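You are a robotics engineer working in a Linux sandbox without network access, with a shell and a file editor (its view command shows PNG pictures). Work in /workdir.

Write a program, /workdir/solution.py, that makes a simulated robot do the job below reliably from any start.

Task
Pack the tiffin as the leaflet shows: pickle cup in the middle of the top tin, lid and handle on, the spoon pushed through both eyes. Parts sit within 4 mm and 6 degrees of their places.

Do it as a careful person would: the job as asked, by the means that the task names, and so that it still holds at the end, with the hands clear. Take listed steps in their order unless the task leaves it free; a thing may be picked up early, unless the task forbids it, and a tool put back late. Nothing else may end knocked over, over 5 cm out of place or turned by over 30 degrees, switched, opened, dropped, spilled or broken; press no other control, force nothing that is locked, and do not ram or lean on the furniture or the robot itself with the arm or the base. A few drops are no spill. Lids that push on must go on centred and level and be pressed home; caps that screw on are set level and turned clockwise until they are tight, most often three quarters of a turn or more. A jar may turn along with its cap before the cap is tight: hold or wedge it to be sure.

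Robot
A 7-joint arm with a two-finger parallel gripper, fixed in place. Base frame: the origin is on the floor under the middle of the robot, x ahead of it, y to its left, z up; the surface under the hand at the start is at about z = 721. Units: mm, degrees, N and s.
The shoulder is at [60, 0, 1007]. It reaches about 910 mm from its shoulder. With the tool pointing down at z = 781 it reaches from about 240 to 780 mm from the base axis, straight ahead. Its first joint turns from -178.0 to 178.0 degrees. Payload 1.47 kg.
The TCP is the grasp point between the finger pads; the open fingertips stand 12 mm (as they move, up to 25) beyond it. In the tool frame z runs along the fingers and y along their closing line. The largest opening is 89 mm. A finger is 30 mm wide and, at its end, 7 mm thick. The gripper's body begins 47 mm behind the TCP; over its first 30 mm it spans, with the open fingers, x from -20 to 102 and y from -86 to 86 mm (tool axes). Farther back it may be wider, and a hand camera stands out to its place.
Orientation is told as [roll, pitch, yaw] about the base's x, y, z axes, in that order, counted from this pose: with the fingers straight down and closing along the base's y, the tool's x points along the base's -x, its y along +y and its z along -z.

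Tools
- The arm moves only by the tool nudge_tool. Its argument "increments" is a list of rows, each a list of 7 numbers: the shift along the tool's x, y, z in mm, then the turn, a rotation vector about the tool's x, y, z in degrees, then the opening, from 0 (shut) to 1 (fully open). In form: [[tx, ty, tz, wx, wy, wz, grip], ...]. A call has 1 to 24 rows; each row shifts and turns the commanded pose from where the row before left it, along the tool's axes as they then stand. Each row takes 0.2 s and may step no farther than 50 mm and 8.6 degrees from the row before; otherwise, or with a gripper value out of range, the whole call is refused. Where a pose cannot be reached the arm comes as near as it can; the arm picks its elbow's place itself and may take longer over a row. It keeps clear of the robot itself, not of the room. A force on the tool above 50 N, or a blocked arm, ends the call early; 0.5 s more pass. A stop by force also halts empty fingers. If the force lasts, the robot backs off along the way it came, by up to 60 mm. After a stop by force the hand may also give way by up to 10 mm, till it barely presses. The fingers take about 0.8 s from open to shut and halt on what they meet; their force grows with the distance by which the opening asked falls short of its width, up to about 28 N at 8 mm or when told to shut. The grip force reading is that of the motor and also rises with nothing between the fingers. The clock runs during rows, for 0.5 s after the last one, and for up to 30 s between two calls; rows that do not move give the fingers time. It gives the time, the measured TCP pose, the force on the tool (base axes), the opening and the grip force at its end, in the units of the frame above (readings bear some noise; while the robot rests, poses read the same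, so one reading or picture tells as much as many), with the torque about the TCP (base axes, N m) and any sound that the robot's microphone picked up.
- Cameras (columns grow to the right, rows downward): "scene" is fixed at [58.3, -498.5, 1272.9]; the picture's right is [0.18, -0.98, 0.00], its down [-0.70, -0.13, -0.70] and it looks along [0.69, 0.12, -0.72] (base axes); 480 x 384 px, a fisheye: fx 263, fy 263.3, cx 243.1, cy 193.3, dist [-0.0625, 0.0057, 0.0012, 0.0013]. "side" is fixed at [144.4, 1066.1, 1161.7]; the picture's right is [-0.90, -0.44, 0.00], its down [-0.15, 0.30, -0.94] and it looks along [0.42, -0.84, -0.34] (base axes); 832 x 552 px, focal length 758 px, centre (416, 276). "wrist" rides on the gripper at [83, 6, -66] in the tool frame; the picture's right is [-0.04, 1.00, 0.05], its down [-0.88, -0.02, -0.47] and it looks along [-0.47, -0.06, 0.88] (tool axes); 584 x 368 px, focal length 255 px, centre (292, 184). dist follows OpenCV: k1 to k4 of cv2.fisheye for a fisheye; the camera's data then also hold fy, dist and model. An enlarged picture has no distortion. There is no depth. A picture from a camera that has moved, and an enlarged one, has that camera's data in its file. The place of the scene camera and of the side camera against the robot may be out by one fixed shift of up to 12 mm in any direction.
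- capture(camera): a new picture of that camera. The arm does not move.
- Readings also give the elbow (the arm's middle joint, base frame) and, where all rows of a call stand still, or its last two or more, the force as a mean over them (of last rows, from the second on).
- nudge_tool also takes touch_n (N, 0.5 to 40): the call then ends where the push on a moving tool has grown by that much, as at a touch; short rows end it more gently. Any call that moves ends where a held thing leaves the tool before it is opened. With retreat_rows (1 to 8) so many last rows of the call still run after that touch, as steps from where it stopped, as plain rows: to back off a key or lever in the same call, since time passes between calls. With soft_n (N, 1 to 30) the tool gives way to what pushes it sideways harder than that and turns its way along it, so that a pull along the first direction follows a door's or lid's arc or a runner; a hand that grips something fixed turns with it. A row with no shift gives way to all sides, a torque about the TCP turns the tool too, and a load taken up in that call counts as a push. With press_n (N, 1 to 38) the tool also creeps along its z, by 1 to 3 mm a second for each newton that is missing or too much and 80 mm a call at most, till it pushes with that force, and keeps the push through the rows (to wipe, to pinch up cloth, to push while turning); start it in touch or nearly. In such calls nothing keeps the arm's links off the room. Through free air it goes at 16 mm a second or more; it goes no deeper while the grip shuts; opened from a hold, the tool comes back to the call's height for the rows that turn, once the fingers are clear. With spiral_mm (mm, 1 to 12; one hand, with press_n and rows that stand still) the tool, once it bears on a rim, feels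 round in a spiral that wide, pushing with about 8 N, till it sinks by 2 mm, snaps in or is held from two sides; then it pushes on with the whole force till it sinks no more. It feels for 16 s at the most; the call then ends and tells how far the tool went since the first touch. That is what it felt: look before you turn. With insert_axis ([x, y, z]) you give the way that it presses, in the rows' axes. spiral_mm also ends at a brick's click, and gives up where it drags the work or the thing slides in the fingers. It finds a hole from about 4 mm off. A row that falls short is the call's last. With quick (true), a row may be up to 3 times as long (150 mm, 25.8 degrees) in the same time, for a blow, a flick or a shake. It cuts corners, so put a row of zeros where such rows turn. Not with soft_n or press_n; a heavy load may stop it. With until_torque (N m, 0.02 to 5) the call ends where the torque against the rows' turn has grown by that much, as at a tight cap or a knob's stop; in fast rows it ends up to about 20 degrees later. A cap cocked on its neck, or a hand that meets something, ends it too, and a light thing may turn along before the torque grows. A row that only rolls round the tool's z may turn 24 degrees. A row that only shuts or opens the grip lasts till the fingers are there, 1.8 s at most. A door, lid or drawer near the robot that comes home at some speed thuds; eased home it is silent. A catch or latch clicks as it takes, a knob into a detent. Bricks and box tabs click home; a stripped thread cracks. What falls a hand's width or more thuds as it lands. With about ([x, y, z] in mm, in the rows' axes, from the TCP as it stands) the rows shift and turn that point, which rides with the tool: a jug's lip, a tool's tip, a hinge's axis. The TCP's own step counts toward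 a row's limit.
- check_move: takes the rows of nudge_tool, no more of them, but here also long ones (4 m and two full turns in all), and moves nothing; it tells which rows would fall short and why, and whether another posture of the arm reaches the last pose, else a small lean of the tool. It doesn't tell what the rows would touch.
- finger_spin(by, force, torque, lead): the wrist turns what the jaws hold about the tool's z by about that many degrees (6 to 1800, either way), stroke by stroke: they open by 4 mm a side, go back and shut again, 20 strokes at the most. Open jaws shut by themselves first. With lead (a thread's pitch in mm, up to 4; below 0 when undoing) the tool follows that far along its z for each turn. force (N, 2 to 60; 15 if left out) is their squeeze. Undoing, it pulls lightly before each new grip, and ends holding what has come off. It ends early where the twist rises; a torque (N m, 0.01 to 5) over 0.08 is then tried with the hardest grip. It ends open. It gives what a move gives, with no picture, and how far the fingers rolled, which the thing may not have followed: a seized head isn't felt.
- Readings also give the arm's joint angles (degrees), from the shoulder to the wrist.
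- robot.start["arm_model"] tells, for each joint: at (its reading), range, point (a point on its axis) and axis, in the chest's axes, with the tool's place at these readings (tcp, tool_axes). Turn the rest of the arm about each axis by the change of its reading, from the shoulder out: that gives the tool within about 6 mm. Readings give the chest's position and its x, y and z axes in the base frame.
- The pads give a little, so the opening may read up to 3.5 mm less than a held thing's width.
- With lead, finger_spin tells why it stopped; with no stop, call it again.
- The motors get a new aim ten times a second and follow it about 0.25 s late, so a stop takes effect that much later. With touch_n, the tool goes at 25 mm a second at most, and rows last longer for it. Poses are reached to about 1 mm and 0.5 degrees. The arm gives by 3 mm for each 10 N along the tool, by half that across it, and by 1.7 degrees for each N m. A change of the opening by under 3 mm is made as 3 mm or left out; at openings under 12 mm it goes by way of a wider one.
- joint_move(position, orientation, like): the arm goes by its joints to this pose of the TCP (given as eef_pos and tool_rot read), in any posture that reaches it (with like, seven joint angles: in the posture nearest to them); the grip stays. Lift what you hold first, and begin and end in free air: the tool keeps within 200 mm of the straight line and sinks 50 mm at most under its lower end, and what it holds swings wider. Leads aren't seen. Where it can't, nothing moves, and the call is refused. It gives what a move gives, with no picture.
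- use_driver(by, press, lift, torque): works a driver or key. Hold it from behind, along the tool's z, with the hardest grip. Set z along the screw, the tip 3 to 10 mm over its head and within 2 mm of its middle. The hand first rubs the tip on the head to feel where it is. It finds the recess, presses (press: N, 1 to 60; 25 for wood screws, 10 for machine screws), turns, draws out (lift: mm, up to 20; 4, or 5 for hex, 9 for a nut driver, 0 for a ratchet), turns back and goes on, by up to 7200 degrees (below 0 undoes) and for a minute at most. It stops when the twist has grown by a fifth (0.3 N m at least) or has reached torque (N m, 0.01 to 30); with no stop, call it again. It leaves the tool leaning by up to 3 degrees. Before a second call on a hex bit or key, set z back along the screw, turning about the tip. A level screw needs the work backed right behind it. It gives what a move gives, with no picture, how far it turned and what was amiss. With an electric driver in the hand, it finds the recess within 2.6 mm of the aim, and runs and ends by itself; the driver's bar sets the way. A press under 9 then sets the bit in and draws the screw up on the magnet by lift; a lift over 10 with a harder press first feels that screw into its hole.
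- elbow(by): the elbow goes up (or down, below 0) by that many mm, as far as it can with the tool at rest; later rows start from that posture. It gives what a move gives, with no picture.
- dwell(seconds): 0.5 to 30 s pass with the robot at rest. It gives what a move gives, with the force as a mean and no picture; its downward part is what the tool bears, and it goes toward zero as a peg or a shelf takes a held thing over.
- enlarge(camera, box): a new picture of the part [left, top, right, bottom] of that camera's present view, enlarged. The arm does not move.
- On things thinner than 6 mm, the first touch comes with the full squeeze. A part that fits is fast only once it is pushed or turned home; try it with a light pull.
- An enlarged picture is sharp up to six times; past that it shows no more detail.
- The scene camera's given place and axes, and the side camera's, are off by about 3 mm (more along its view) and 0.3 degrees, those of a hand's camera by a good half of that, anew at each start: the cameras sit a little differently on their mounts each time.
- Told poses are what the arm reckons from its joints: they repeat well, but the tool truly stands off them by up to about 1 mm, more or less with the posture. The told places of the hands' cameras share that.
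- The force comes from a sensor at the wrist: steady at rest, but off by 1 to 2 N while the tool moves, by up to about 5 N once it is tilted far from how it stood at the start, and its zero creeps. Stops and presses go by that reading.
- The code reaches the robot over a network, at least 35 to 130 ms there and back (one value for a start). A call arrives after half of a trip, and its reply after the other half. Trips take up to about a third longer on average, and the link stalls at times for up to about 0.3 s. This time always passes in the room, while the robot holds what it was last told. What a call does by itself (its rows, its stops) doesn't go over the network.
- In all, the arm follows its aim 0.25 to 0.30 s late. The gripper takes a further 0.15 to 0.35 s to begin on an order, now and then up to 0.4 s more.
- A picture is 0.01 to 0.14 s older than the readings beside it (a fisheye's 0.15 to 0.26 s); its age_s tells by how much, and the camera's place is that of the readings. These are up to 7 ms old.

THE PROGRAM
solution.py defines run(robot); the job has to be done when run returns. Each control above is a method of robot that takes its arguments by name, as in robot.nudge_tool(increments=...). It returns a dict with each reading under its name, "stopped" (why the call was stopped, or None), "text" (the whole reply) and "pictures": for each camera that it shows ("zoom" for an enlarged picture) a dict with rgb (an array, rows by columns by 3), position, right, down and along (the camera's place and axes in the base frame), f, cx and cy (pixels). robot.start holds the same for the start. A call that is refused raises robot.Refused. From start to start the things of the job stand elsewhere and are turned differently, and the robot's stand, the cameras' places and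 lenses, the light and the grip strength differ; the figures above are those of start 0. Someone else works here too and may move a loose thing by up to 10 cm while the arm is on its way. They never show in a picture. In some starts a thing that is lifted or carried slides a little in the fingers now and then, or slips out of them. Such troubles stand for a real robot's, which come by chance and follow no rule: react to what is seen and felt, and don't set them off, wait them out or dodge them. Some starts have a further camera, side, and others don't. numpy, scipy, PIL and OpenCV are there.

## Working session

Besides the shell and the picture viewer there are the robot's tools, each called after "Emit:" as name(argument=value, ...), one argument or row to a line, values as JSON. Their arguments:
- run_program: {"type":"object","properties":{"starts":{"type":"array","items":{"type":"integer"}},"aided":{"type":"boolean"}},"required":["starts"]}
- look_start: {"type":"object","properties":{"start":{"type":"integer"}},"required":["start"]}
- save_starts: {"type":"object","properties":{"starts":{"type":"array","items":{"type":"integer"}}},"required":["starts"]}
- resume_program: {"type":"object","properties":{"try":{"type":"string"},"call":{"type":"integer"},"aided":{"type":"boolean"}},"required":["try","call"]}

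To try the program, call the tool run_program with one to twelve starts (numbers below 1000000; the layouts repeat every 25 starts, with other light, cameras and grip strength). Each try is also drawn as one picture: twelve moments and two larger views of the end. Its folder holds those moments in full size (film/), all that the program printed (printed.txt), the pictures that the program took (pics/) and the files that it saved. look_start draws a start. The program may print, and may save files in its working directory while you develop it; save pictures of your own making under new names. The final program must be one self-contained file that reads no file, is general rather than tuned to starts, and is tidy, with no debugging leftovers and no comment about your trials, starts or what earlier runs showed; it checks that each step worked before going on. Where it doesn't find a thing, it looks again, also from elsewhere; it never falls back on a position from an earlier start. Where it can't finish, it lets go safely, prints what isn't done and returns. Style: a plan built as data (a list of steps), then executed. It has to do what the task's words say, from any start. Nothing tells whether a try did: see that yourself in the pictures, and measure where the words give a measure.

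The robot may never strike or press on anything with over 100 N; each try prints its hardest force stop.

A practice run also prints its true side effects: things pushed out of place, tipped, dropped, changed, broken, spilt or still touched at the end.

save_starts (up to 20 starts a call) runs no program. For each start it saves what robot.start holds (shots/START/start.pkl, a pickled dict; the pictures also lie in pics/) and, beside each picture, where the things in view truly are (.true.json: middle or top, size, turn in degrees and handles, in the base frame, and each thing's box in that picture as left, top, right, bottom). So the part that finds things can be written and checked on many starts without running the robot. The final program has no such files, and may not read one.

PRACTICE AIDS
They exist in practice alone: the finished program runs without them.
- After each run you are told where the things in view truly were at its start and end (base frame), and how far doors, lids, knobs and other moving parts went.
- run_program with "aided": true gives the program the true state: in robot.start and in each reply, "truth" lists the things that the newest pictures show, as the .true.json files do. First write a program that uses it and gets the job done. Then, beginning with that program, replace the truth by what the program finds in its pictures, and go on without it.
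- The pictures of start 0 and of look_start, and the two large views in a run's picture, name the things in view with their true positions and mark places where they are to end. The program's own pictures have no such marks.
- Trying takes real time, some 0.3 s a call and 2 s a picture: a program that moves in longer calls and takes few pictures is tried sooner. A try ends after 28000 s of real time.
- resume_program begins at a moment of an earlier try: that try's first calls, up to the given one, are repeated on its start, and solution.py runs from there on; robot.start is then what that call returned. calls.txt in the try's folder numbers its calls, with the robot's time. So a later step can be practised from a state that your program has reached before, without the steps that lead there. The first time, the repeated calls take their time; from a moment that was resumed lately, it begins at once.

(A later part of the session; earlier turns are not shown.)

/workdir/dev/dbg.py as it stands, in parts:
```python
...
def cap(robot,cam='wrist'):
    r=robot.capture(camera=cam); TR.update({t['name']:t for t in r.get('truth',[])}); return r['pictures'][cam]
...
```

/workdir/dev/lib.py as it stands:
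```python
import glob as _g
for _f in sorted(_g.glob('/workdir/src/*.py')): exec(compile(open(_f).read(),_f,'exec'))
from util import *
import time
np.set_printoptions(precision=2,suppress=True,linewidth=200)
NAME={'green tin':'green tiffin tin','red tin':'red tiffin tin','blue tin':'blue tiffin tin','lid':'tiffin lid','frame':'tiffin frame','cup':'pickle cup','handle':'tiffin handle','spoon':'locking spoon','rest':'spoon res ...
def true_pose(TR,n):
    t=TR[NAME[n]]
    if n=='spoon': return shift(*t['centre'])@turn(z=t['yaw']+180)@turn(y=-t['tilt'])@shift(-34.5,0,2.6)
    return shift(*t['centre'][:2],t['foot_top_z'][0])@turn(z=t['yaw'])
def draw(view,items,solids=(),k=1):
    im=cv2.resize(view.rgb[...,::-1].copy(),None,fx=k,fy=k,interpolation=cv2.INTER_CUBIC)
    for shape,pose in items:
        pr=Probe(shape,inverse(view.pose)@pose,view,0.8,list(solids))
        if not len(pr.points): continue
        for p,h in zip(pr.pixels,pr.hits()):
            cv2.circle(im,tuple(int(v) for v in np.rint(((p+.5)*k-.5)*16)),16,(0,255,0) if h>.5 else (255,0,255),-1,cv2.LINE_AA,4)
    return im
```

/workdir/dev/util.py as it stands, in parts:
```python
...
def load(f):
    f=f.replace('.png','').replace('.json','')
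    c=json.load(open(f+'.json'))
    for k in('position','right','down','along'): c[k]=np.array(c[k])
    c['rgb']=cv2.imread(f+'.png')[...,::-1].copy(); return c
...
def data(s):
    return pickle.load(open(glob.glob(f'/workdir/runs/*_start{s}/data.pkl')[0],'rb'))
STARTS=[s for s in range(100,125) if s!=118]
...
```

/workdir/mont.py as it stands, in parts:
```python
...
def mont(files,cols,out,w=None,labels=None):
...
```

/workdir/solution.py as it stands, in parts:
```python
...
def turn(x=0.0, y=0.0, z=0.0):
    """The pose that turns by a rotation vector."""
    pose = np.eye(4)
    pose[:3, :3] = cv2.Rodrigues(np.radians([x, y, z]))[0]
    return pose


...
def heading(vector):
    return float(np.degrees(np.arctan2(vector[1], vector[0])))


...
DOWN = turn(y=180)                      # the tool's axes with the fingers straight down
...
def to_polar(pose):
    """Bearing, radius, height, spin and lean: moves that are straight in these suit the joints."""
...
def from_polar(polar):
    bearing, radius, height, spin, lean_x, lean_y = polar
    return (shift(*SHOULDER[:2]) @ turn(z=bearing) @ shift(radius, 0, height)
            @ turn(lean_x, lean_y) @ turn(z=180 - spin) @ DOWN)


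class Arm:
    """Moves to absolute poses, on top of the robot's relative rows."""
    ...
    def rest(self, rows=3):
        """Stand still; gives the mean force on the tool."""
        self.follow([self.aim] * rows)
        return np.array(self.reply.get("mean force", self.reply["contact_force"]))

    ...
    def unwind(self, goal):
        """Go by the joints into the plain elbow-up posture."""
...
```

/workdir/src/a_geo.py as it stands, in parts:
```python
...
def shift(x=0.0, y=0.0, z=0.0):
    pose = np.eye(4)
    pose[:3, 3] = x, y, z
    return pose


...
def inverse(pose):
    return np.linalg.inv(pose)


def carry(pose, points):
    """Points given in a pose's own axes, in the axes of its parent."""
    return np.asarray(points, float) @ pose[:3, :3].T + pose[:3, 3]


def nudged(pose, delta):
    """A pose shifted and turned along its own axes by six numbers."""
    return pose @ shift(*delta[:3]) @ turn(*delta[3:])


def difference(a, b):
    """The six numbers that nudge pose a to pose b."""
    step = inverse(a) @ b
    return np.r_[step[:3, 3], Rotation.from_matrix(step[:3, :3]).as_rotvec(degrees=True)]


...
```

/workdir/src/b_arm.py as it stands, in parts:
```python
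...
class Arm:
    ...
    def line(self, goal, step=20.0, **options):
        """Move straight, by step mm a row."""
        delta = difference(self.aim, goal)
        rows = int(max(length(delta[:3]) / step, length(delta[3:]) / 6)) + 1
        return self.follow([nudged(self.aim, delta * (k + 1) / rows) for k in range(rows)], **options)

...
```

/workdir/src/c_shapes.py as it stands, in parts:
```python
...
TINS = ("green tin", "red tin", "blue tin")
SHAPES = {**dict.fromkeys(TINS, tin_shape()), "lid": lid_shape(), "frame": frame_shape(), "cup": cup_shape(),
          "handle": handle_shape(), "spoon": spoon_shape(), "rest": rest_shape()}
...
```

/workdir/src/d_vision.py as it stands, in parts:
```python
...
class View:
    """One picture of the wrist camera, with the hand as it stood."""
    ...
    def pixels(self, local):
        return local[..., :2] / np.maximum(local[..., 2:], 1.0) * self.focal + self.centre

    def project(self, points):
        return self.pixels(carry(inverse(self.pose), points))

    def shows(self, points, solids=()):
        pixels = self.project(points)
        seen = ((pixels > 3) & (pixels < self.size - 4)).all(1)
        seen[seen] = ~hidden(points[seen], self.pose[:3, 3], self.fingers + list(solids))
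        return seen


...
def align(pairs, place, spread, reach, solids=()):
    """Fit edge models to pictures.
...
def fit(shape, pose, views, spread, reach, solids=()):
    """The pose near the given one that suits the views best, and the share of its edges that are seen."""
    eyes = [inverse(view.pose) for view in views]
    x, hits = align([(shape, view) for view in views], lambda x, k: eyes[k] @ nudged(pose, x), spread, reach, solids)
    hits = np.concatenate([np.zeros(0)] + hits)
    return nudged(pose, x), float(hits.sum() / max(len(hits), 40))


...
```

View /workdir/v/a.png

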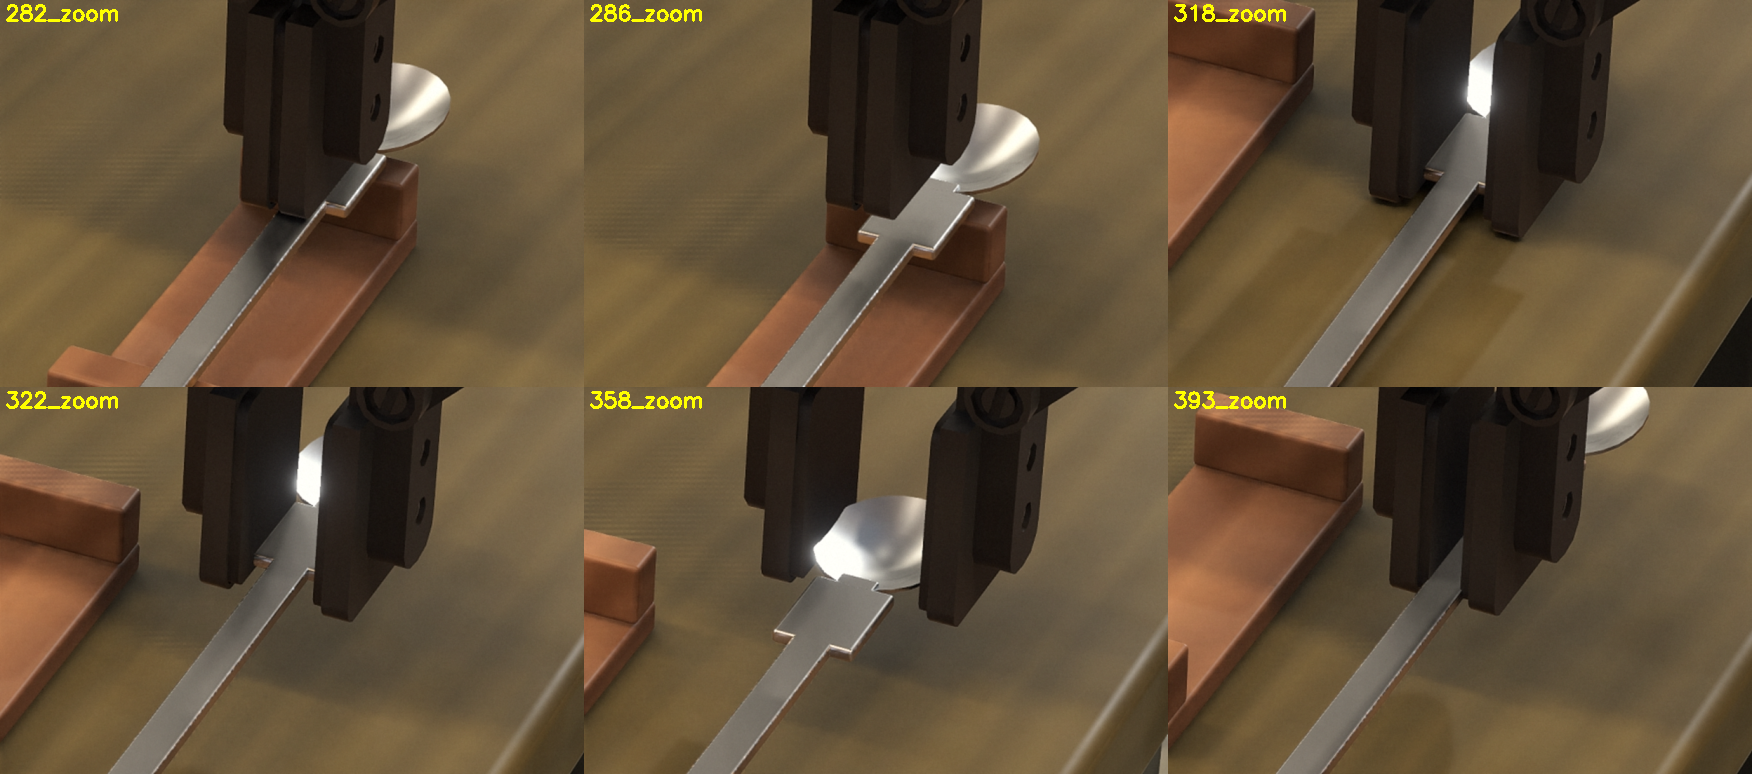

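```bash
cd /workdir && cat > dev/t3.py <<'E'
from lib import *
names=list(TINS)+['lid']
def calib(d,dims=None):
    TR=d['TR']
    V=[View(p,e['pose'],e['opening'],np.eye(4)) for e in d['D'][:5] for p in e['tiles'][1:]]
    P={n:true_pose(TR,n) for n in names}
    items=[(i,n,v) for i,n in enumerate(names) for v in V if v.shows(carry(P[n],SHAPES[n].edges[:,:3])).mean()>0.3]
    def place(x,k):
        i,n,v=items[k]
        return inverse(nudged(v.pose,x[:6]))@shift(x[7+2*i],x[8+2*i],x[6])@P[n]
    x,h=align([(SHAPES[n],v) for _,n,v in items],place,[3,3,3,.4,.4,.4,10]+[10]*8,8)
    return x,np.concatenate(h).mean()
if __name__=='__main__':
  out={}
  for s in STARTS[int(sys.argv[1])::2]:
    t0=time.time(); x,h=calib(data(s)); print(s,x,round(h,2),round(time.time()-t0,1),flush=True); out[s]=x
  pickle.dump(out,open(f'v/cal{sys.argv[1]}.pkl','wb'))
E
export OMP_NUM_THREADS=1 OPENBLAS_NUM_THREADS=1; python3 dev/t3.py 0 > v/o0 & python3 dev/t3.py 1 > v/o1; wait; sort v/o0 v/o1
```

```text
100 [ 0.15  0.2   1.09  0.08 -0.21  0.01 -0.5   0.93 -0.39  0.02 -0.27  0.23 -0.58 -0.08 -0.37] 0.85 0.3
101 [-1.57  3.04  2.36  0.17 -0.05 -0.05 -0.15  0.64 -1.13  0.63 -0.43  0.13 -0.44  0.23 -0.18] 0.85 0.4
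102 [-1.    0.73  0.68  0.14  0.17 -0.18 -0.57 -1.46 -0.21  1.08  1.3  -0.13 -0.69  0.04 -0.49] 0.84 0.3
103 [ 0.65  0.53  3.52  0.12 -0.03  0.33  0.09  0.47 -0.08  0.1  -0.49  0.17 -0.08 -0.22 -0.23] 0.83 0.3
104 [-0.01  0.52  4.4  -0.14  0.2  -0.47 -1.64 -0.86 -1.37  1.33  0.43 -1.03 -0.69  0.75 -0.93] 0.89 0.3
105 [-2.11 -0.54  0.74  0.3   0.17 -0.26 -0.14 -0.51  0.75 -1.04  0.9  -0.87  0.09  0.2   0.17] 0.89 0.3
106 [-0.91  0.    1.87  0.07 -0.08  0.12 -0.56  0.55 -0.53  0.75 -0.64 -0.   -0.33 -0.06 -1.02] 0.87 0.3
107 [ 0.11 -0.11  0.74  0.04 -0.14  0.72  2.33  3.29  0.49  3.15  2.41 -0.76  0.62 -0.88  3.23] 0.71 0.3
108 [-1.42  0.27  0.3   0.17  0.01 -0.06 -0.09 -1.12  0.04 -0.45  0.27 -1.44 -0.55 -1.09 -0.27] 0.88 0.4
109 [-0.05  2.09  2.14  0.08  0.15  0.11 -0.96  1.94 -1.93  0.78 -1.53  1.51 -1.27  1.04 -1.75] 0.63 0.3
110 [-1.72  0.83  1.97  0.13  0.11  0.02  1.12 -1.89  0.19 -1.07 -0.5  -0.48  0.09 -0.11 -0.99] 0.73 0.4
111 [-3.1   2.66  0.14  0.14  0.22 -0.17  0.53 -0.62 -0.13 -1.62  0.77 -1.65  0.19 -1.01 -0.74] 0.76 0.3
112 [-1.    0.81 -1.8   0.09 -0.08  0.28  3.   -0.21 -1.38  1.46 -0.15 -1.97 -0.06 -1.4   0.55] 0.64 0.3
113 [ 1.65 -1.04  2.55  0.13 -0.09  0.35  0.36  0.88 -1.23 -1.39 -1.29  1.74 -1.16 -0.74 -0.08] 0.82 0.3
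114 [ 0.73  1.2   1.64  0.06 -0.04 -0.08 -0.41 -0.17  0.13  1.05 -0.4  -0.55 -0.62 -0.51 -0.24] 0.73 0.4
115 [-3.02 -1.44  5.99  0.19 -0.15  0.28  0.16  0.26 -0.57 -0.66  0.26  0.17 -0.24  0.16  0.84] 0.79 0.3
116 [-2.53  1.84  7.47  0.07 -0.03  0.1   0.22  0.73  1.35 -0.07  0.43  0.5   0.25 -0.22  0.19] 0.9 0.3
117 [-0.01 -2.22  3.49  0.25  0.32  0.25 -4.41  0.1   0.97  0.92 -0.02  1.71  1.04 -0.52  1.45] 0.78 0.3
119 [-4.82  0.15  1.49  0.18 -0.06 -0.38  0.55 -1.91 -1.02  1.43  0.25 -1.59  0.18  1.09 -1.57] 0.85 0.3
120 [ 0.43  0.44  1.16  0.05 -0.11 -0.15 -0.62  0.09 -0.15  0.1  -0.67  0.66 -1.11 -0.18 -0.89] 0.89 0.3
121 [-0.44  1.7  -0.22  0.03 -0.09  0.05  0.39  0.29 -0.52 -0.09  0.11  0.09 -0.67 -1.   -0.21] 0.86 0.3
122 [ 0.62 -1.01 -1.87  0.14 -0.27  0.31  1.01  3.13  1.28  0.41  0.    1.94  0.28 -0.26  1.77] 0.86 0.3
123 [-1.89  1.34  4.23  0.15  0.4  -0.49 -1.74 -1.06 -0.46 -1.31 -1.72  0.94  0.38  1.56 -1.03] 0.88 0.3
124 [-0.46  1.62 -2.84  0.02 -0.05  0.32  0.41  1.05 -0.86 -1.04 -0.53  0.7   1.13 -1.31  0.37] 0.9 0.3
```

```bash
cd /workdir && cat > dev/t4.py <<'E'
from lib import *
names=list(TINS)+['lid']
for s in (107,112,117,122,116):
    d=data(s); TR=d['TR']; P={n:true_pose(TR,n) for n in names}
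    for e in d['D'][:5]:
        V=[View(p,e['pose'],e['opening'],np.eye(4)) for p in e['tiles'][1:]]
        items=[(n,v) for n in names for v in V if v.shows(carry(P[n],SHAPES[n].edges[:,:3])).mean()>0.2]
        x0=np.zeros(6)
        for r in (10,4):
            x,h=align([(SHAPES[n],v) for n,v in items],lambda x,k: inverse(nudged(items[k][1].pose,x+x0))@P[items[k][0]],[5,5,5,.6,.6,.6],r); x0=x0+x
        print(s,x0,round(np.concatenate(h).mean(),2),difference(e['pose'],V[0].told))
d=data(107); TR=d['TR']; ims=[]
for j in (1,3):
  e=d['D'][j]
  for n in ('green tin','lid','cup'):
    p=e['zooms'][NAME[n]]
    if p is None: continue
    v=View(p,e['pose'],e['opening'],np.eye(4)); q,h=fit(SHAPES[n],true_pose(TR,n),[v],[5,5,5,0,0,0],8); print(n,difference(true_pose(TR,n),q),h)
    ims.append(draw(v,[(SHAPES[n],q)]))
mont(ims,3,'v/a.png')
E
python3 dev/t4.py
```

```text
107 [-3.52  0.6   1.89  0.07  0.48  0.09] 0.71 [ 91.31  -0.53 -66.43 -26.14 -26.67  90.64]
107 [-1.67 -4.27  1.29 -0.34 -0.02  0.03] 0.73 [ 91.82  -0.68 -66.84 -26.27 -26.5   90.63]
107 [-1.74  3.55  1.97  0.42  0.19  0.16] 0.77 [ 91.72  -0.35 -66.44 -26.15 -26.59  90.63]
107 [ 0.8  -2.55  3.48 -0.12  0.12  0.05] 0.74 [ 91.67  -0.52 -66.52 -26.17 -26.71  90.6 ]
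107 [ 0.19 -2.21  0.55  0.13  0.08  0.03] 0.68 [ 91.49  -0.71 -66.86 -26.32 -26.59  90.67]
112 [ 2.96  0.05 -0.    0.21 -0.4  -0.04] 0.68 [ 89.67   2.12 -66.07 -23.43 -22.91  90.43]
112 [-3.32  2.88 -2.71  0.39  0.23 -0.03] 0.65 [ 89.41   2.34 -65.84 -23.45 -23.01  90.49]
112 [-3.31  2.77 -0.64  0.45  0.32  0.12] 0.65 [ 89.46   2.28 -65.92 -23.45 -22.9   90.5 ]
112 [ 0.41 -1.64 -0.48  0.06 -0.15 -0.08] 0.69 [ 89.77   2.47 -65.99 -23.46 -23.    90.51]
112 [-2.54 -4.41 -2.64 -0.51  0.06 -0.03] 0.64 [ 89.56   2.07 -66.   -23.37 -22.99  90.39]
117 [-1.48  2.63 -1.09  0.57  0.53  0.02] 0.88 [ 89.7    3.02 -65.97 -30.28 -25.96  85.67]
117 [-3.64 -2.46 -2.6  -0.18  0.73  0.13] 0.8 [ 89.5    3.37 -66.05 -30.2  -25.88  85.66]
117 [-2.62  3.05 -0.4   0.44  0.68  0.25] 0.8 [ 89.83   3.11 -66.28 -30.21 -25.86  85.66]
117 [ 2.54  3.51 -0.02  0.68  0.21 -0.01] 0.8 [ 89.38   3.   -66.19 -30.31 -25.89  85.64]
117 [ 2.99 -0.35 -1.46  0.22  0.11 -0.12] 0.79 [ 89.7    3.16 -66.11 -30.22 -25.87  85.72]
122 [ 1.77 -0.58 -0.03  0.15 -0.39 -0.03] 0.91 [ 86.73   3.39 -66.46 -22.51 -26.12  85.34]
122 [-3.02 -4.16 -1.35 -0.05  0.13  0.07] 0.9 [ 86.62   3.48 -66.34 -22.44 -26.22  85.28]
122 [-1.35 -0.85 -0.05  0.17 -0.02  0.03] 0.87 [ 86.76   3.05 -66.36 -22.5  -26.22  85.33]
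122 [ 2.5  -1.12 -0.7   0.02 -0.3  -0.1 ] 0.84 [ 86.92   3.4  -66.25 -22.38 -26.15  85.29]
122 [ 0.87 -3.6  -0.98 -0.02 -0.1  -0.03] 0.85 [ 86.8    3.11 -66.61 -22.39 -26.17  85.25]
116 [-1.42  3.93  8.99  0.3  -0.14  0.02] 0.9 [ 82.33   3.3  -65.51 -28.38 -26.19  85.8 ]
116 [-3.8   1.27  7.54  0.03  0.09  0.13] 0.89 [ 82.52   3.15 -65.49 -28.45 -26.03  85.79]
116 [-3.06  3.69  7.77  0.25  0.01  0.02] 0.9 [ 82.38   2.87 -65.64 -28.39 -26.1   85.77]
116 [-1.24  0.93  8.33 -0.05 -0.09 -0.01] 0.75 [ 82.96   3.14 -65.54 -28.41 -26.19  85.77]
116 [-2.75 -0.89  7.3  -0.18  0.05 -0.02] 0.8 [ 82.15   3.17 -65.74 -28.51 -26.12  85.83]
green tin [-0.45 -1.98  2.79  0.    0.    0.  ] 0.7666666666666667
lid [-1.54  1.05  4.82  0.    0.    0.  ] 0.7764232209435216
cup [-0.71 -0.66  2.16  0.    0.    0.  ] 0.9444444444444444
green tin [ 0.38 -2.01  2.75  0.    0.    0.  ] 0.8055555555555556
lid [-1.65  1.07  4.26  0.    0.    0.  ] 0.6801696885515143
cup [ 0.09 -1.12  1.15  0.    0.    0.  ] 0.8486966755655077
```

View /workdir/v/a.png

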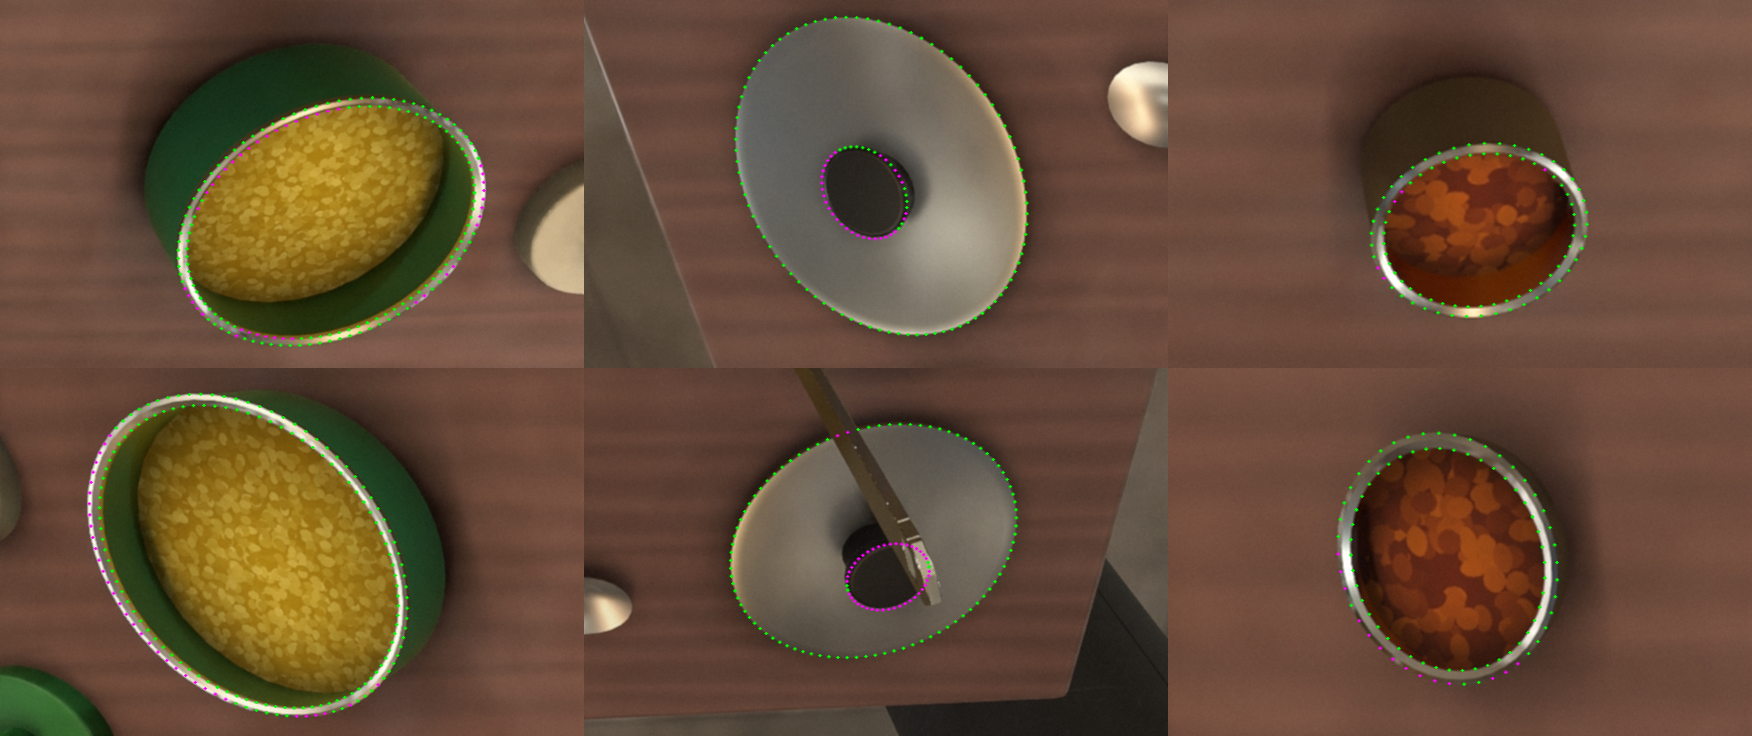

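```bash
cd /workdir && cat > dev/t3.py <<'E'
from lib import *
names=list(TINS)+['lid']
def lens(x):
    M=nudged(np.eye(4),x[:6]); L=np.diag([1+x[6]/100,1+x[6]/100,1,1]); L[:2,2]=x[7:9]/100
    return M@L
def calib(d,pp=0.5):
    TR=d['TR']; C=np.eye(4)
    V=[View(p,e['pose'],e['opening'],C) for e in d['D'][:5] for p in e['tiles'][1:]]
    P={n:true_pose(TR,n) for n in names}
    items=[(i,n,v) for i,n in enumerate(names) for v in V if v.shows(carry(P[n],SHAPES[n].edges[:,:3])).mean()>0.3]
    X=np.zeros(18)
    def place(x,k):
        i,n,v=items[k]; x=x+X
        return inverse(v.pose@lens(x))@shift(x[10+2*i],x[11+2*i],x[9])@P[n]
    for r in (8,3):
        x,h=align([(SHAPES[n],v) for _,n,v in items],place,[3,3,3,.4,.4,.4,1,pp,pp,10]+[10]*8,r); X=X+x
    return X,np.concatenate(h).mean()
if __name__=='__main__':
  out={}
  for s in STARTS[int(sys.argv[1])::2]:
    t0=time.time(); x,h=calib(data(s)); print(s,x,round(h,2),round(time.time()-t0,1),flush=True); out[s]=x
  pickle.dump(out,open(f'v/cal{sys.argv[1]}.pkl','wb'))
E
export OMP_NUM_THREADS=1 OPENBLAS_NUM_THREADS=1; python3 dev/t3.py 0 > v/o0 & python3 dev/t3.py 1 > v/o1; wait; sort v/o0 v/o1
```

```text
100 [ 0.32  0.61  1.43  0.04 -0.19 -0.01  0.15 -0.08 -0.16 -0.33  0.9  -0.42  0.02 -0.25  0.16 -0.56 -0.04 -0.38] 0.84 0.5
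101 [-1.3   3.59  0.19 -0.03 -0.04 -0.06 -0.45 -0.09 -0.49 -0.11  0.66 -1.11  0.64 -0.45  0.13 -0.43  0.23 -0.11] 0.85 0.5
102 [-0.91  1.17 -0.17  0.05  0.16 -0.18 -0.17 -0.   -0.26 -0.55 -1.46 -0.23  1.07  1.3  -0.11 -0.68  0.05 -0.45] 0.84 0.5
103 [ 0.28  0.8   1.31 -0.09 -0.04  0.32 -0.5   0.1  -0.46 -0.1   0.52 -0.18  0.1  -0.41  0.11 -0.01 -0.12 -0.35] 0.83 0.5
104 [-0.02  1.04  3.18 -0.26  0.15 -0.46 -0.22  0.08 -0.34 -1.55 -0.79 -1.35  1.29  0.42 -0.99 -0.73  0.76 -0.87] 0.88 0.5
105 [-1.87 -0.42 -1.41  0.12  0.14 -0.21 -0.5  -0.03 -0.36 -0.36 -0.67  0.71 -0.89  0.8  -0.66  0.16  0.06  0.34] 0.89 0.5
106 [-1.08  0.51  1.5  -0.   -0.08  0.12  0.    0.04 -0.23 -0.42  0.56 -0.51  0.74 -0.63 -0.03 -0.33 -0.03 -1.02] 0.86 0.5
107 [ 0.17  0.32 -0.5  -0.09 -0.15  0.74 -0.24 -0.01 -0.32  2.4   3.29  0.49  3.23  2.4  -0.8   0.6  -0.87  3.3 ] 0.71 0.5
108 [-1.79  0.77  2.35  0.25 -0.   -0.04  0.57  0.11  0.07  0.36 -1.23  0.08 -0.35  0.21 -1.44 -0.59 -1.09 -0.28] 0.89 0.5
109 [ 0.27  1.31  4.96  0.2   0.07  0.14  0.65  0.05  0.38 -1.39  2.22 -2.03  0.73 -1.76  1.35 -1.14  0.92 -1.49] 0.64 0.5
110 [-1.78  1.11 -1.42 -0.03  0.16 -0.   -0.85 -0.08 -0.38  0.95 -1.97  0.28 -1.19 -0.44 -0.36  0.05  0.02 -0.98] 0.74 0.5
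111 [-3.06  3.58 -3.64 -0.17  0.22 -0.19 -0.75 -0.01 -0.73  0.81 -0.55 -0.15 -1.64  0.84 -1.73  0.23 -0.85 -0.77] 0.76 0.5
112 [-0.84  2.34 -2.08 -0.05 -0.07  0.28  0.15 -0.06 -0.57  3.61 -0.37 -1.63  1.48 -0.33 -2.06 -0.03 -1.36  0.6 ] 0.64 0.5
113 [ 1.65 -0.62  2.92  0.11 -0.09  0.35  0.14 -0.01 -0.14  0.53  0.81 -1.26 -1.41 -1.26  1.73 -1.2  -0.7  -0.08] 0.82 0.5
114 [ 0.58  1.64  2.73  0.09 -0.1  -0.05  0.35  0.13 -0.03 -0.1  -0.28  0.13  1.14 -0.38 -0.46 -0.68 -0.59 -0.22] 0.74 0.5
115 [-2.77 -0.79  8.09  0.23 -0.09  0.23  0.62 -0.17 -0.05  0.46  0.12 -0.48 -0.58  0.38 -0.04 -0.17  0.2   0.73] 0.79 0.5
116 [-2.73  1.64  6.33  0.05 -0.05  0.11 -0.3   0.09 -0.    0.14  0.74  1.4  -0.04  0.44  0.52  0.18 -0.24  0.21] 0.9 0.5
117 [ 0.53 -1.83  3.59  0.15  0.31  0.25  0.14 -0.1  -0.25 -4.3   0.08  0.92  0.95 -0.01  1.71  1.05 -0.6   1.42] 0.79 0.5
119 [-5.35  0.78  1.38  0.09 -0.16 -0.31  0.09  0.27 -0.29  0.78 -1.59 -0.98  1.1   0.21 -1.39 -0.    0.91 -1.52] 0.85 0.5
120 [-0.03  1.12  1.98  0.07 -0.12 -0.13  0.29  0.12 -0.11 -0.24 -0.   -0.14  0.12 -0.72  0.75 -1.13 -0.18 -0.89] 0.89 0.5
121 [-0.62  2.06  1.58  0.12 -0.09  0.04  0.46  0.05  0.11  0.62  0.25 -0.56 -0.04  0.12  0.02 -0.65 -0.95 -0.31] 0.86 0.5
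122 [ 0.93 -0.36 -4.11 -0.06 -0.32  0.34 -0.42  0.01 -0.51  1.14  3.34  1.43  0.31 -0.1   2.1   0.15 -0.35  1.95] 0.86 0.5
123 [-1.86  1.71  1.97 -0.06  0.38 -0.48 -0.45  0.01 -0.45 -1.79 -1.03 -0.49 -1.3  -1.66  0.94  0.36  1.55 -0.97] 0.88 0.5
124 [-0.35  2.28 -2.25 -0.05 -0.05  0.33  0.26 -0.02 -0.25  0.59  1.01 -0.84 -1.05 -0.5   0.72  1.22 -1.32  0.35] 0.91 0.5
```

```bash
cd /workdir && cat > dev/t4.py <<'E'
from lib import *
names=list(TINS)+['lid','cup','handle']
ims=[]
for s in (107,112,117,122,109,100):
    d=data(s); TR=d['TR']; P={n:true_pose(TR,n) for n in names}; im=np.full((368,584,3),255,np.uint8); cv2.rectangle(im,(0,0),(583,367),0)
    obs=[]
    for j,e in enumerate(d['D'][:5]):
        V0=View(e['tiles'][0],e['pose'],e['opening'],np.eye(4))
        for ti,p in enumerate(e['tiles']):
            v=View(p,e['pose'],e['opening'],np.eye(4))
            for n in names:
                if v.shows(carry(P[n],SHAPES[n].edges[:,:3])).mean()<0.8: continue
                q,h=fit(SHAPES[n],P[n],[v],[5,5,0,0,0,0],8); q,h=fit(SHAPES[n],q,[v],[5,5,0,0,0,0],3)
                c=SHAPES[n].flat[:,:3].mean(0)
                obs.append((j,ti,carry(inverse(V0.pose)@P[n],c),V0.project(carry(q,c))))
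    from scipy.optimize import least_squares
    L=np.array([o[2] for o in obs]); U=np.array([o[3] for o in obs])
    f=lambda x: (U-V0.pixels(carry(inverse(nudged(np.eye(4),x)),L))).ravel()
    r=least_squares(f,np.zeros(6),loss='soft_l1',f_scale=.5); R=f(r.x).reshape(-1,2); print(s,r.x,np.median(np.abs(R)),V0.focal,[k for k in e['tiles'][0] if k!='rgb'])
    for o,u,rr in zip(obs,U,R):
        col=[(0,0,0),(0,0,255),(0,160,0),(255,0,0),(0,160,255)][o[0]]
        cv2.circle(im,tuple(int(a) for a in u),3,col,-1); cv2.line(im,tuple(int(a) for a in u),tuple(int(a) for a in u+20*rr),col,1+(o[1]==0),cv2.LINE_AA)
    ims.append(im)
mont(ims,3,'v/a.png')
E
python3 dev/t4.py
```

```text
107 [ 1.86 -2.6   1.89 -0.2  -0.17 -0.09] 0.2946815872923878 255.6 ['position', 'right', 'down', 'along', 'f', 'cx', 'cy', 'age_s']
112 [-4.95  0.73 -3.08  0.16  0.43  0.23] 0.3531834216338581 230.5 ['position', 'right', 'down', 'along', 'f', 'cx', 'cy', 'age_s']
117 [ 0.65  0.94 -1.13  0.31  0.38 -0.06] 0.32770931634711786 256.9 ['position', 'right', 'down', 'along', 'f', 'cx', 'cy', 'age_s']
122 [ 1.97 -1.45 -0.7   0.12 -0.31 -0.19] 0.42683526345965106 234.9 ['position', 'right', 'down', 'along', 'f', 'cx', 'cy', 'age_s']
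109 [ 0.98  2.07 -0.61 -0.07 -0.01  0.02] 0.6469397334248441 221.6 ['position', 'right', 'down', 'along', 'f', 'cx', 'cy', 'age_s']
100 [ 1.02  0.36  0.34  0.05 -0.31 -0.13] 0.2100504950106199 251.8 ['position', 'right', 'down', 'along', 'f', 'cx', 'cy', 'age_s']
```

View /workdir/v/a.png

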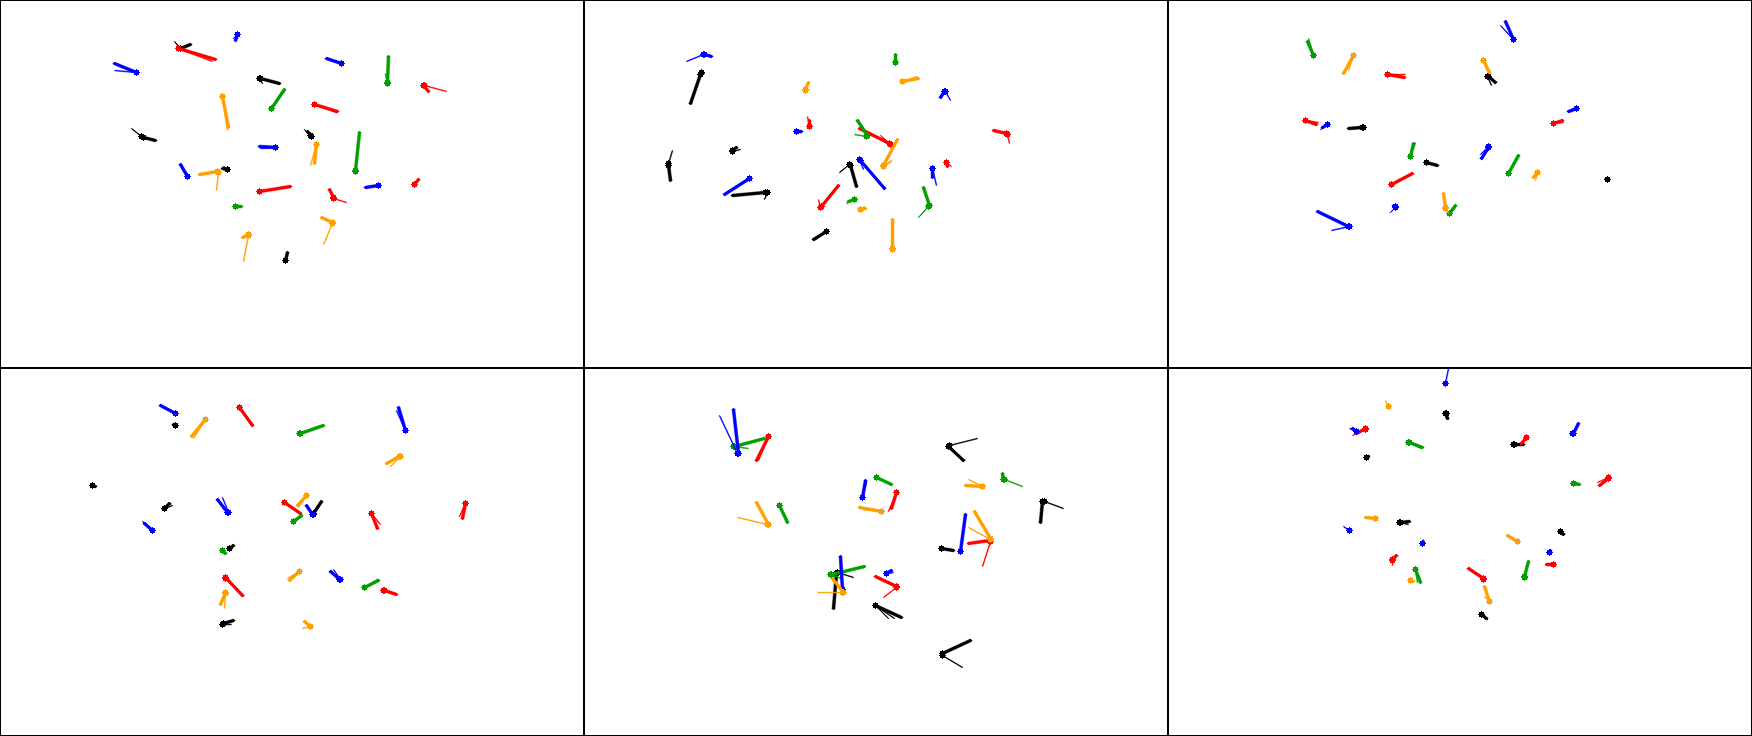

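```bash
cd /workdir && cat > dev/t4.py <<'E'
from lib import *
for s in STARTS:
    TR=data(s)['TR']; print(s,[[int(v) for v in TR[NAME[n]]['size']] for n in ('green tin','blue tin','lid','frame','cup','handle','spoon')])
ims=[]
for s in (109,112):
  d=data(s); TR=d['TR']
  e=d['D'][1]
  for n in ('green tin','red tin','lid'):
    p=e['zooms'][NAME[n]]
    if p is None: continue
    v=View(p,e['pose'],e['opening'],np.eye(4)); q,h=fit(SHAPES[n],true_pose(TR,n),[v],[5,5,1,0,0,0],8); print(n,difference(true_pose(TR,n),q),h)
    ims.append(draw(v,[(SHAPES[n],q)]))
mont(ims,3,'v/a.png')
E
python3 dev/t4.py
```

```text
100 [[100, 100, 48], [100, 100, 48], [100, 100, 27], [110, 102, 176], [40, 40, 26], [125, 30, 58], [184, 24, 6]]
101 [[100, 100, 48], [100, 100, 48], [100, 100, 27], [110, 102, 176], [40, 40, 26], [125, 30, 58], [184, 24, 6]]
102 [[100, 100, 48], [100, 100, 48], [100, 100, 27], [110, 102, 176], [40, 40, 26], [125, 30, 58], [184, 24, 6]]
103 [[100, 100, 48], [100, 100, 48], [100, 100, 27], [110, 102, 176], [40, 40, 26], [125, 30, 58], [184, 24, 6]]
104 [[100, 100, 48], [100, 100, 48], [100, 100, 27], [110, 102, 176], [40, 40, 26], [125, 30, 58], [184, 24, 6]]
105 [[100, 100, 48], [100, 100, 48], [100, 100, 27], [110, 102, 176], [40, 40, 26], [125, 30, 58], [184, 24, 6]]
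106 [[100, 100, 48], [100, 100, 48], [100, 100, 27], [110, 102, 176], [40, 40, 26], [125, 30, 58], [184, 24, 6]]
107 [[100, 100, 48], [100, 100, 48], [100, 100, 27], [110, 102, 176], [40, 40, 26], [125, 30, 58], [184, 24, 6]]
108 [[100, 100, 48], [100, 100, 48], [100, 100, 27], [110, 102, 176], [40, 40, 26], [125, 30, 58], [184, 24, 6]]
109 [[100, 100, 48], [100, 100, 48], [100, 100, 27], [110, 102, 176], [40, 40, 26], [125, 30, 58], [184, 24, 6]]
110 [[100, 100, 48], [100, 100, 48], [100, 100, 27], [110, 102, 176], [40, 40, 26], [125, 30, 58], [184, 24, 6]]
111 [[100, 100, 48], [100, 100, 48], [100, 100, 27], [110, 102, 176], [40, 40, 26], [125, 30, 58], [184, 24, 6]]
112 [[100, 100, 48], [100, 100, 48], [100, 100, 27], [110, 102, 176], [40, 40, 26], [125, 30, 58], [184, 24, 6]]
113 [[100, 100, 48], [100, 100, 48], [100, 100, 27], [110, 102, 176], [40, 40, 26], [125, 30, 58], [184, 24, 6]]
114 [[100, 100, 48], [100, 100, 48], [100, 100, 27], [110, 102, 176], [40, 40, 26], [125, 30, 58], [184, 24, 6]]
115 [[100, 100, 48], [100, 100, 48], [100, 100, 27], [110, 102, 176], [40, 40, 26], [125, 30, 58], [184, 24, 6]]
116 [[100, 100, 48], [100, 100, 48], [100, 100, 27], [110, 102, 176], [40, 40, 26], [125, 30, 58], [184, 24, 6]]
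117 [[100, 100, 48], [100, 100, 48], [100, 100, 27], [110, 102, 176], [40, 40, 26], [125, 30, 58], [184, 24, 6]]
119 [[100, 100, 48], [100, 100, 48], [100, 100, 27], [110, 102, 176], [40, 40, 26], [125, 30, 58], [184, 24, 6]]
120 [[100, 100, 48], [100, 100, 48], [100, 100, 27], [110, 102, 176], [40, 40, 26], [125, 30, 58], [184, 24, 6]]
121 [[100, 100, 48], [100, 100, 48], [100, 100, 27], [110, 102, 176], [40, 40, 26], [125, 30, 58], [184, 24, 6]]
122 [[100, 100, 48], [100, 100, 48], [100, 100, 27], [110, 102, 176], [40, 40, 26], [125, 30, 58], [184, 24, 6]]
123 [[100, 100, 48], [100, 100, 48], [100, 100, 27], [110, 102, 176], [40, 40, 26], [125, 30, 58], [184, 24, 6]]
124 [[100, 100, 48], [100, 100, 48], [100, 100, 27], [110, 102, 176], [40, 40, 26], [125, 30, 58], [184, 24, 6]]
green tin [-0.57  0.7  -0.96  0.    0.   -0.  ] 0.65
red tin [ 1.12 -0.99 -0.02  0.    0.    0.  ] 0.7
lid [-1.83 -1.45  2.79  0.    0.    0.  ] 0.9444444444444444
green tin [ 0.58  1.18 -0.93  0.    0.    0.  ] 0.824
red tin [-2.03  1.05 -2.14  0.    0.    0.  ] 0.7055555555555556
lid [-0.88  1.59  2.71  0.    0.   -0.  ] 0.7703703703703704
```

View /workdir/v/a.png

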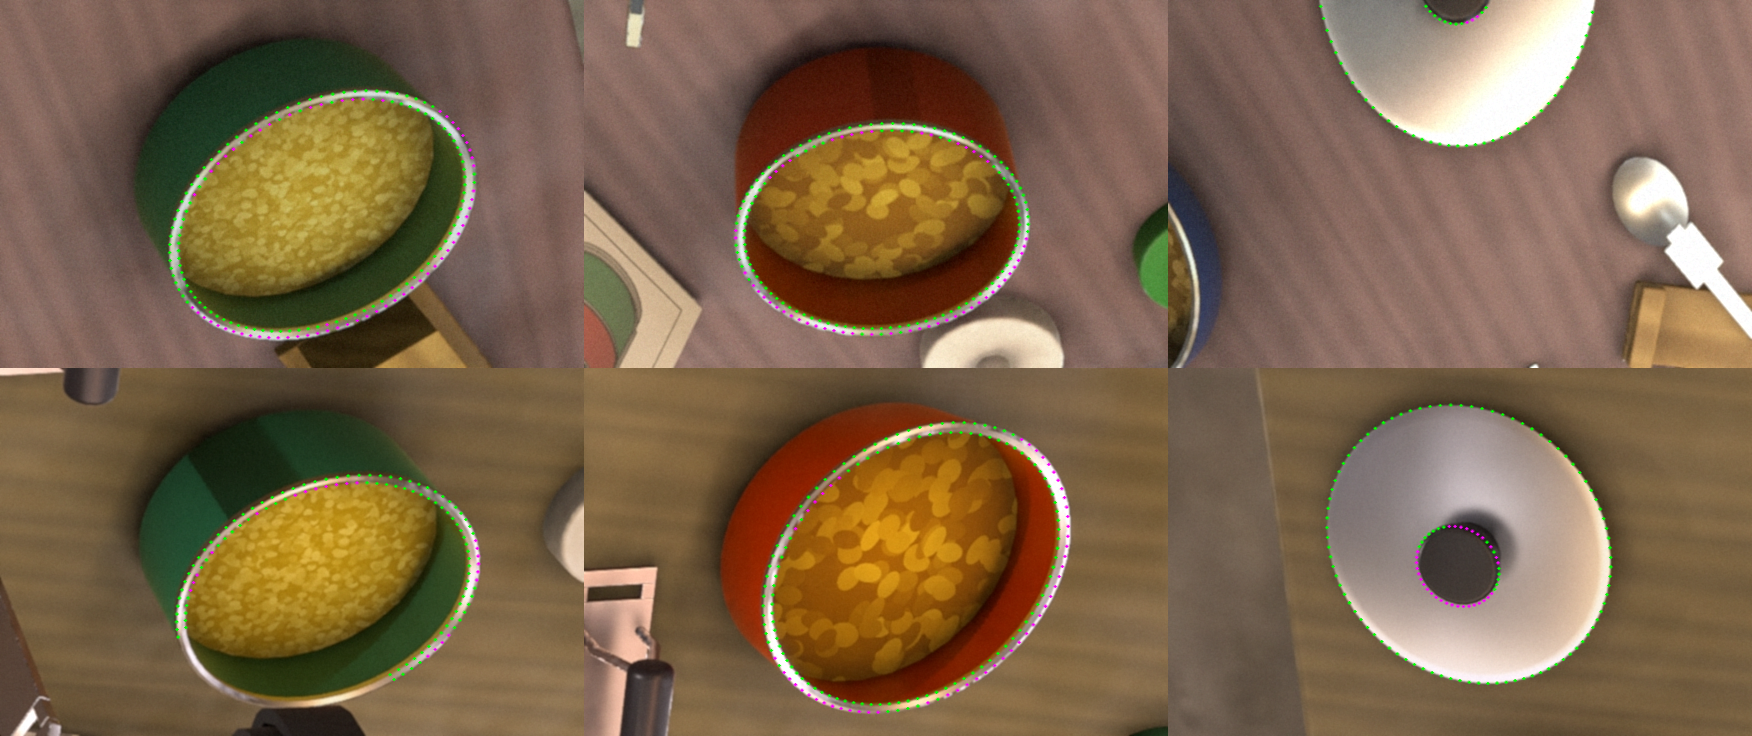

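```bash
cd /workdir && python3 - <<'E'
import pickle,glob,json,numpy as np
for s in range(25):
    st=pickle.load(open(f'shots/{s}/start.pkl','rb')); p=st['eef_pos']
    T={}
    for f in glob.glob(f'shots/{s}/pics/*.true.json'):
        j=json.load(open(f)); j=j if isinstance(j,list) else j.get('things',j)
        for t in j: T[t['name']]=t
    b=lambda p:round(np.degrees(np.arctan2(p[1],p[0]-60)))
    print(s,p,st['tool_rot'],b(p),[b(T[n]['centre']) for n in T if 'tiffin' in n or n in('pickle cup','locking spoon')],st['chest position'],st['arm_model']['joints'][1] if s==0 and 'joints' in st['arm_model'] else '')
print({k:v for k,v in st['pictures']['wrist'].items() if k!='rgb'})
E
cat > dev/e1.py <<'E'
def run(robot):
    a=Arm(robot); TR.update({t['name']:t for t in robot.start['truth']})
    D=[]
    def tiles():
        return [robot.enlarge(camera='wrist',box=[u,v,u+310,v+196])['pictures']['zoom'] for u,v in product((0,274),(0,172))]
    a.line(shift(z=1130-a.aim[2,3])@a.aim,step=40)
    b=to_polar(a.pose)[0]
    a.unwind(from_polar([b,480,1130,0,0,-30]))
    for k,st in enumerate(([0,480,1130,0,0,-30],[-20,560,1110,0,0,-35],[20,560,1110,0,0,-35],[10,500,1070,-90,0,0],[0,450,1070,0,0,0],[-10,500,1070,90,0,0],[0,420,1070,155,0,0])):
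        P=from_polar(np.add(st,[b,0,0,0,0,0])); S=[]
        for j,o in enumerate(((-35,0,0),(0,35,0),(0,0,0))):
            Q=shift(*carry(turn(z=heading(P[:3,0])),o))@P
            (a.line if j else a.swing)(Q); a.rest(1); S.append((cap(robot),a.pose))
        D.append(dict(pose=a.pose,opening=a.opening,stereo=S,tiles=tiles()))
        if k==0:
            cap(robot,'scene'); b=to_polar(shift(*np.mean([TR[n]['centre'] for n in ('green tiffin tin','red tiffin tin','blue tiffin tin') if n in TR],0))@DOWN)[0]
    pickle.dump(dict(D=D,TR=TR),open('data.pkl','wb'))
E
cat src/*.py dev/dbg.py dev/e1.py > solution.py; df -h . | tail -1; du -sh runs
```

```text
0 [278.8, 258.0, 1004.3] [0.1, -0.1, 0.1] 50 [35, 51, 18, 39, 28, 30, 49, 53] [0.2, 0.1, 1007.0] 
1 [194.9, 375.0, 1080.9] [-0.1, 0.0, 0.1] 70 [42, 72, 53, 30, 60, 41, 54, 65] [-0.2, -0.2, 1006.9] 
2 [475.9, 242.6, 1093.1] [-0.1, 0.0, 0.0] 30 [36, 49, 22, 55, 27, 38, 46, 59] [-0.1, 0.0, 1007.1] 
3 [236.5, 329.8, 1090.1] [0.0, 0.0, -0.1] 62 [5, 18, 6, 22, 43, 45, 24, 33] [-0.1, 0.0, 1006.9] 
4 [314.7, 367.4, 1019.1] [0.0, 0.0, 0.0] 55 [39, 63, 31, 52, 43, 51, 53, 62] [-0.0, -0.0, 1007.0] 
5 [97.3, 411.2, 997.5] [0.0, 0.0, -0.1] 85 [40, 18, 44, 56, 68, 25, 44, 56] [-0.0, 0.0, 1006.8] 
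6 [384.7, 345.4, 997.9] [0.0, 0.0, 0.1] 47 [47, 29, 68, 52, 72, 45, 56, 62] [0.1, -0.0, 1007.1] 
7 [459.2, 56.5, 989.7] [-0.1, 0.0, 0.0] 8 [30, 50, 60, 32, 40, 40, 49, 57] [-0.0, -0.0, 1007.0] 
8 [459.4, 25.8, 1006.6] [-0.1, 0.0, -0.1] 4 [29, 12, 54, 42, 38, 26, 19, 47] [0.0, -0.0, 1006.9] 
9 [421.6, -191.0, 1032.8] [0.0, 0.0, 0.0] -28 [7, 23, 5, 9, 48, 38, 19, 31] [0.1, -0.0, 1007.0] 
10 [460.4, 28.0, 1033.2] [0.0, 0.0, 0.0] 4 [0, 13, 24, -18, 13, -5, 23, 19] [-0.1, 0.0, 1007.0] 
11 [457.8, 86.8, 1094.2] [0.0, 0.0, -0.1] 12 [1, -15, 9, 26, 10, -2, 13, 26] [0.1, -0.2, 1006.8] 
12 [-8.5, 507.7, 1048.5] [0.0, 0.0, 0.2] 98 [54, 59, 71, 40, 59, 50, 62, 75] [0.1, -0.1, 1007.0] 
13 [77.1, 466.4, 1003.3] [0.0, 0.0, 0.0] 88 [35, 48, 24, 57, 60, 36, 46, 51] [-0.1, 0.1, 1007.0] 
14 [460.5, 267.4, 1056.9] [0.0, 0.0, 0.0] 34 [33, 17, 54, 44, 43, 24, 40, 58] [0.1, -0.1, 1007.0] 
15 [339.3, 411.0, 1076.3] [0.1, 0.0, 0.0] 56 [36, 45, 20, 56, 57, 37, 43, 52] [-0.1, 0.0, 1007.0] 
16 [401.3, 230.6, 1042.6] [0.0, 0.0, -0.1] 34 [46, 73, 64, 31, 71, 25, 49, 55] [-0.0, -0.1, 1006.9] 
17 [428.1, 318.8, 1056.7] [0.0, -0.1, 0.0] 41 [19, 2, 28, 38, 49, -7, 15, 22] [-0.0, 0.0, 1007.0] 
18 [81.2, 516.1, 1027.5] [0.0, 0.0, 0.1] 88 [36, 64, 26, 50, 55, 36, 49, 52] [-0.1, -0.0, 1006.9] 
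19 [222.7, 342.4, 1090.7] [0.0, 0.0, 0.1] 65 [32, 52, 13, 40, 30, 25, 42, 51] [-0.0, 0.0, 1007.1] 
20 [48.3, 512.9, 1022.7] [0.1, -0.1, 0.0] 91 [37, 21, 51, 63, 65, 34, 45, 56] [-0.0, 0.0, 1007.1] 
21 [176.8, 468.7, 992.3] [0.0, 0.0, 0.0] 76 [34, 58, 19, 42, 51, 28, 39, 49] [0.0, 0.0, 1006.9] 
22 [86.8, 407.8, 1036.9] [-0.1, 0.0, 0.0] 86 [45, 69, 32, 53, 60, 59, 51, 63] [-0.1, -0.4, 1007.0] 
23 [-8.8, 413.5, 1032.5] [0.0, 0.0, 0.0] 99 [42, 53, 67, 29, 53, 30, 48, 51] [-0.2, 0.1, 1007.2] 
24 [407.4, 220.1, 1028.1] [0.1, 0.0, 0.0] 32 [36, 49, 25, 61, 36, 29, 47, 51] [-0.0, 0.1, 1007.1] 
{'position': array([ 322.6,  226.1, 1098.2]), 'right': array([0.1095, 0.994 , 0.0076]), 'down': array([ 0.8284, -0.0955,  0.5518]), 'along': array([ 0.5492, -0.0542, -0.834 ]), 'f': 233.7, 'cx': 292.0, 'cy': 184.0, 'age_s': 0.026}
/dev/vda        252G  2.8G   79G   4% /
1.3G	runs
```

```bash
cd /workdir && sed -i "s/for n in ('green tiffin tin','red tiffin tin','blue tiffin tin') if n in TR\]/for n in TR if 'tiffin' in n]/" dev/e1.py && cat src/*.py dev/dbg.py dev/e1.py > solution.py
```

```text
(no output)
```

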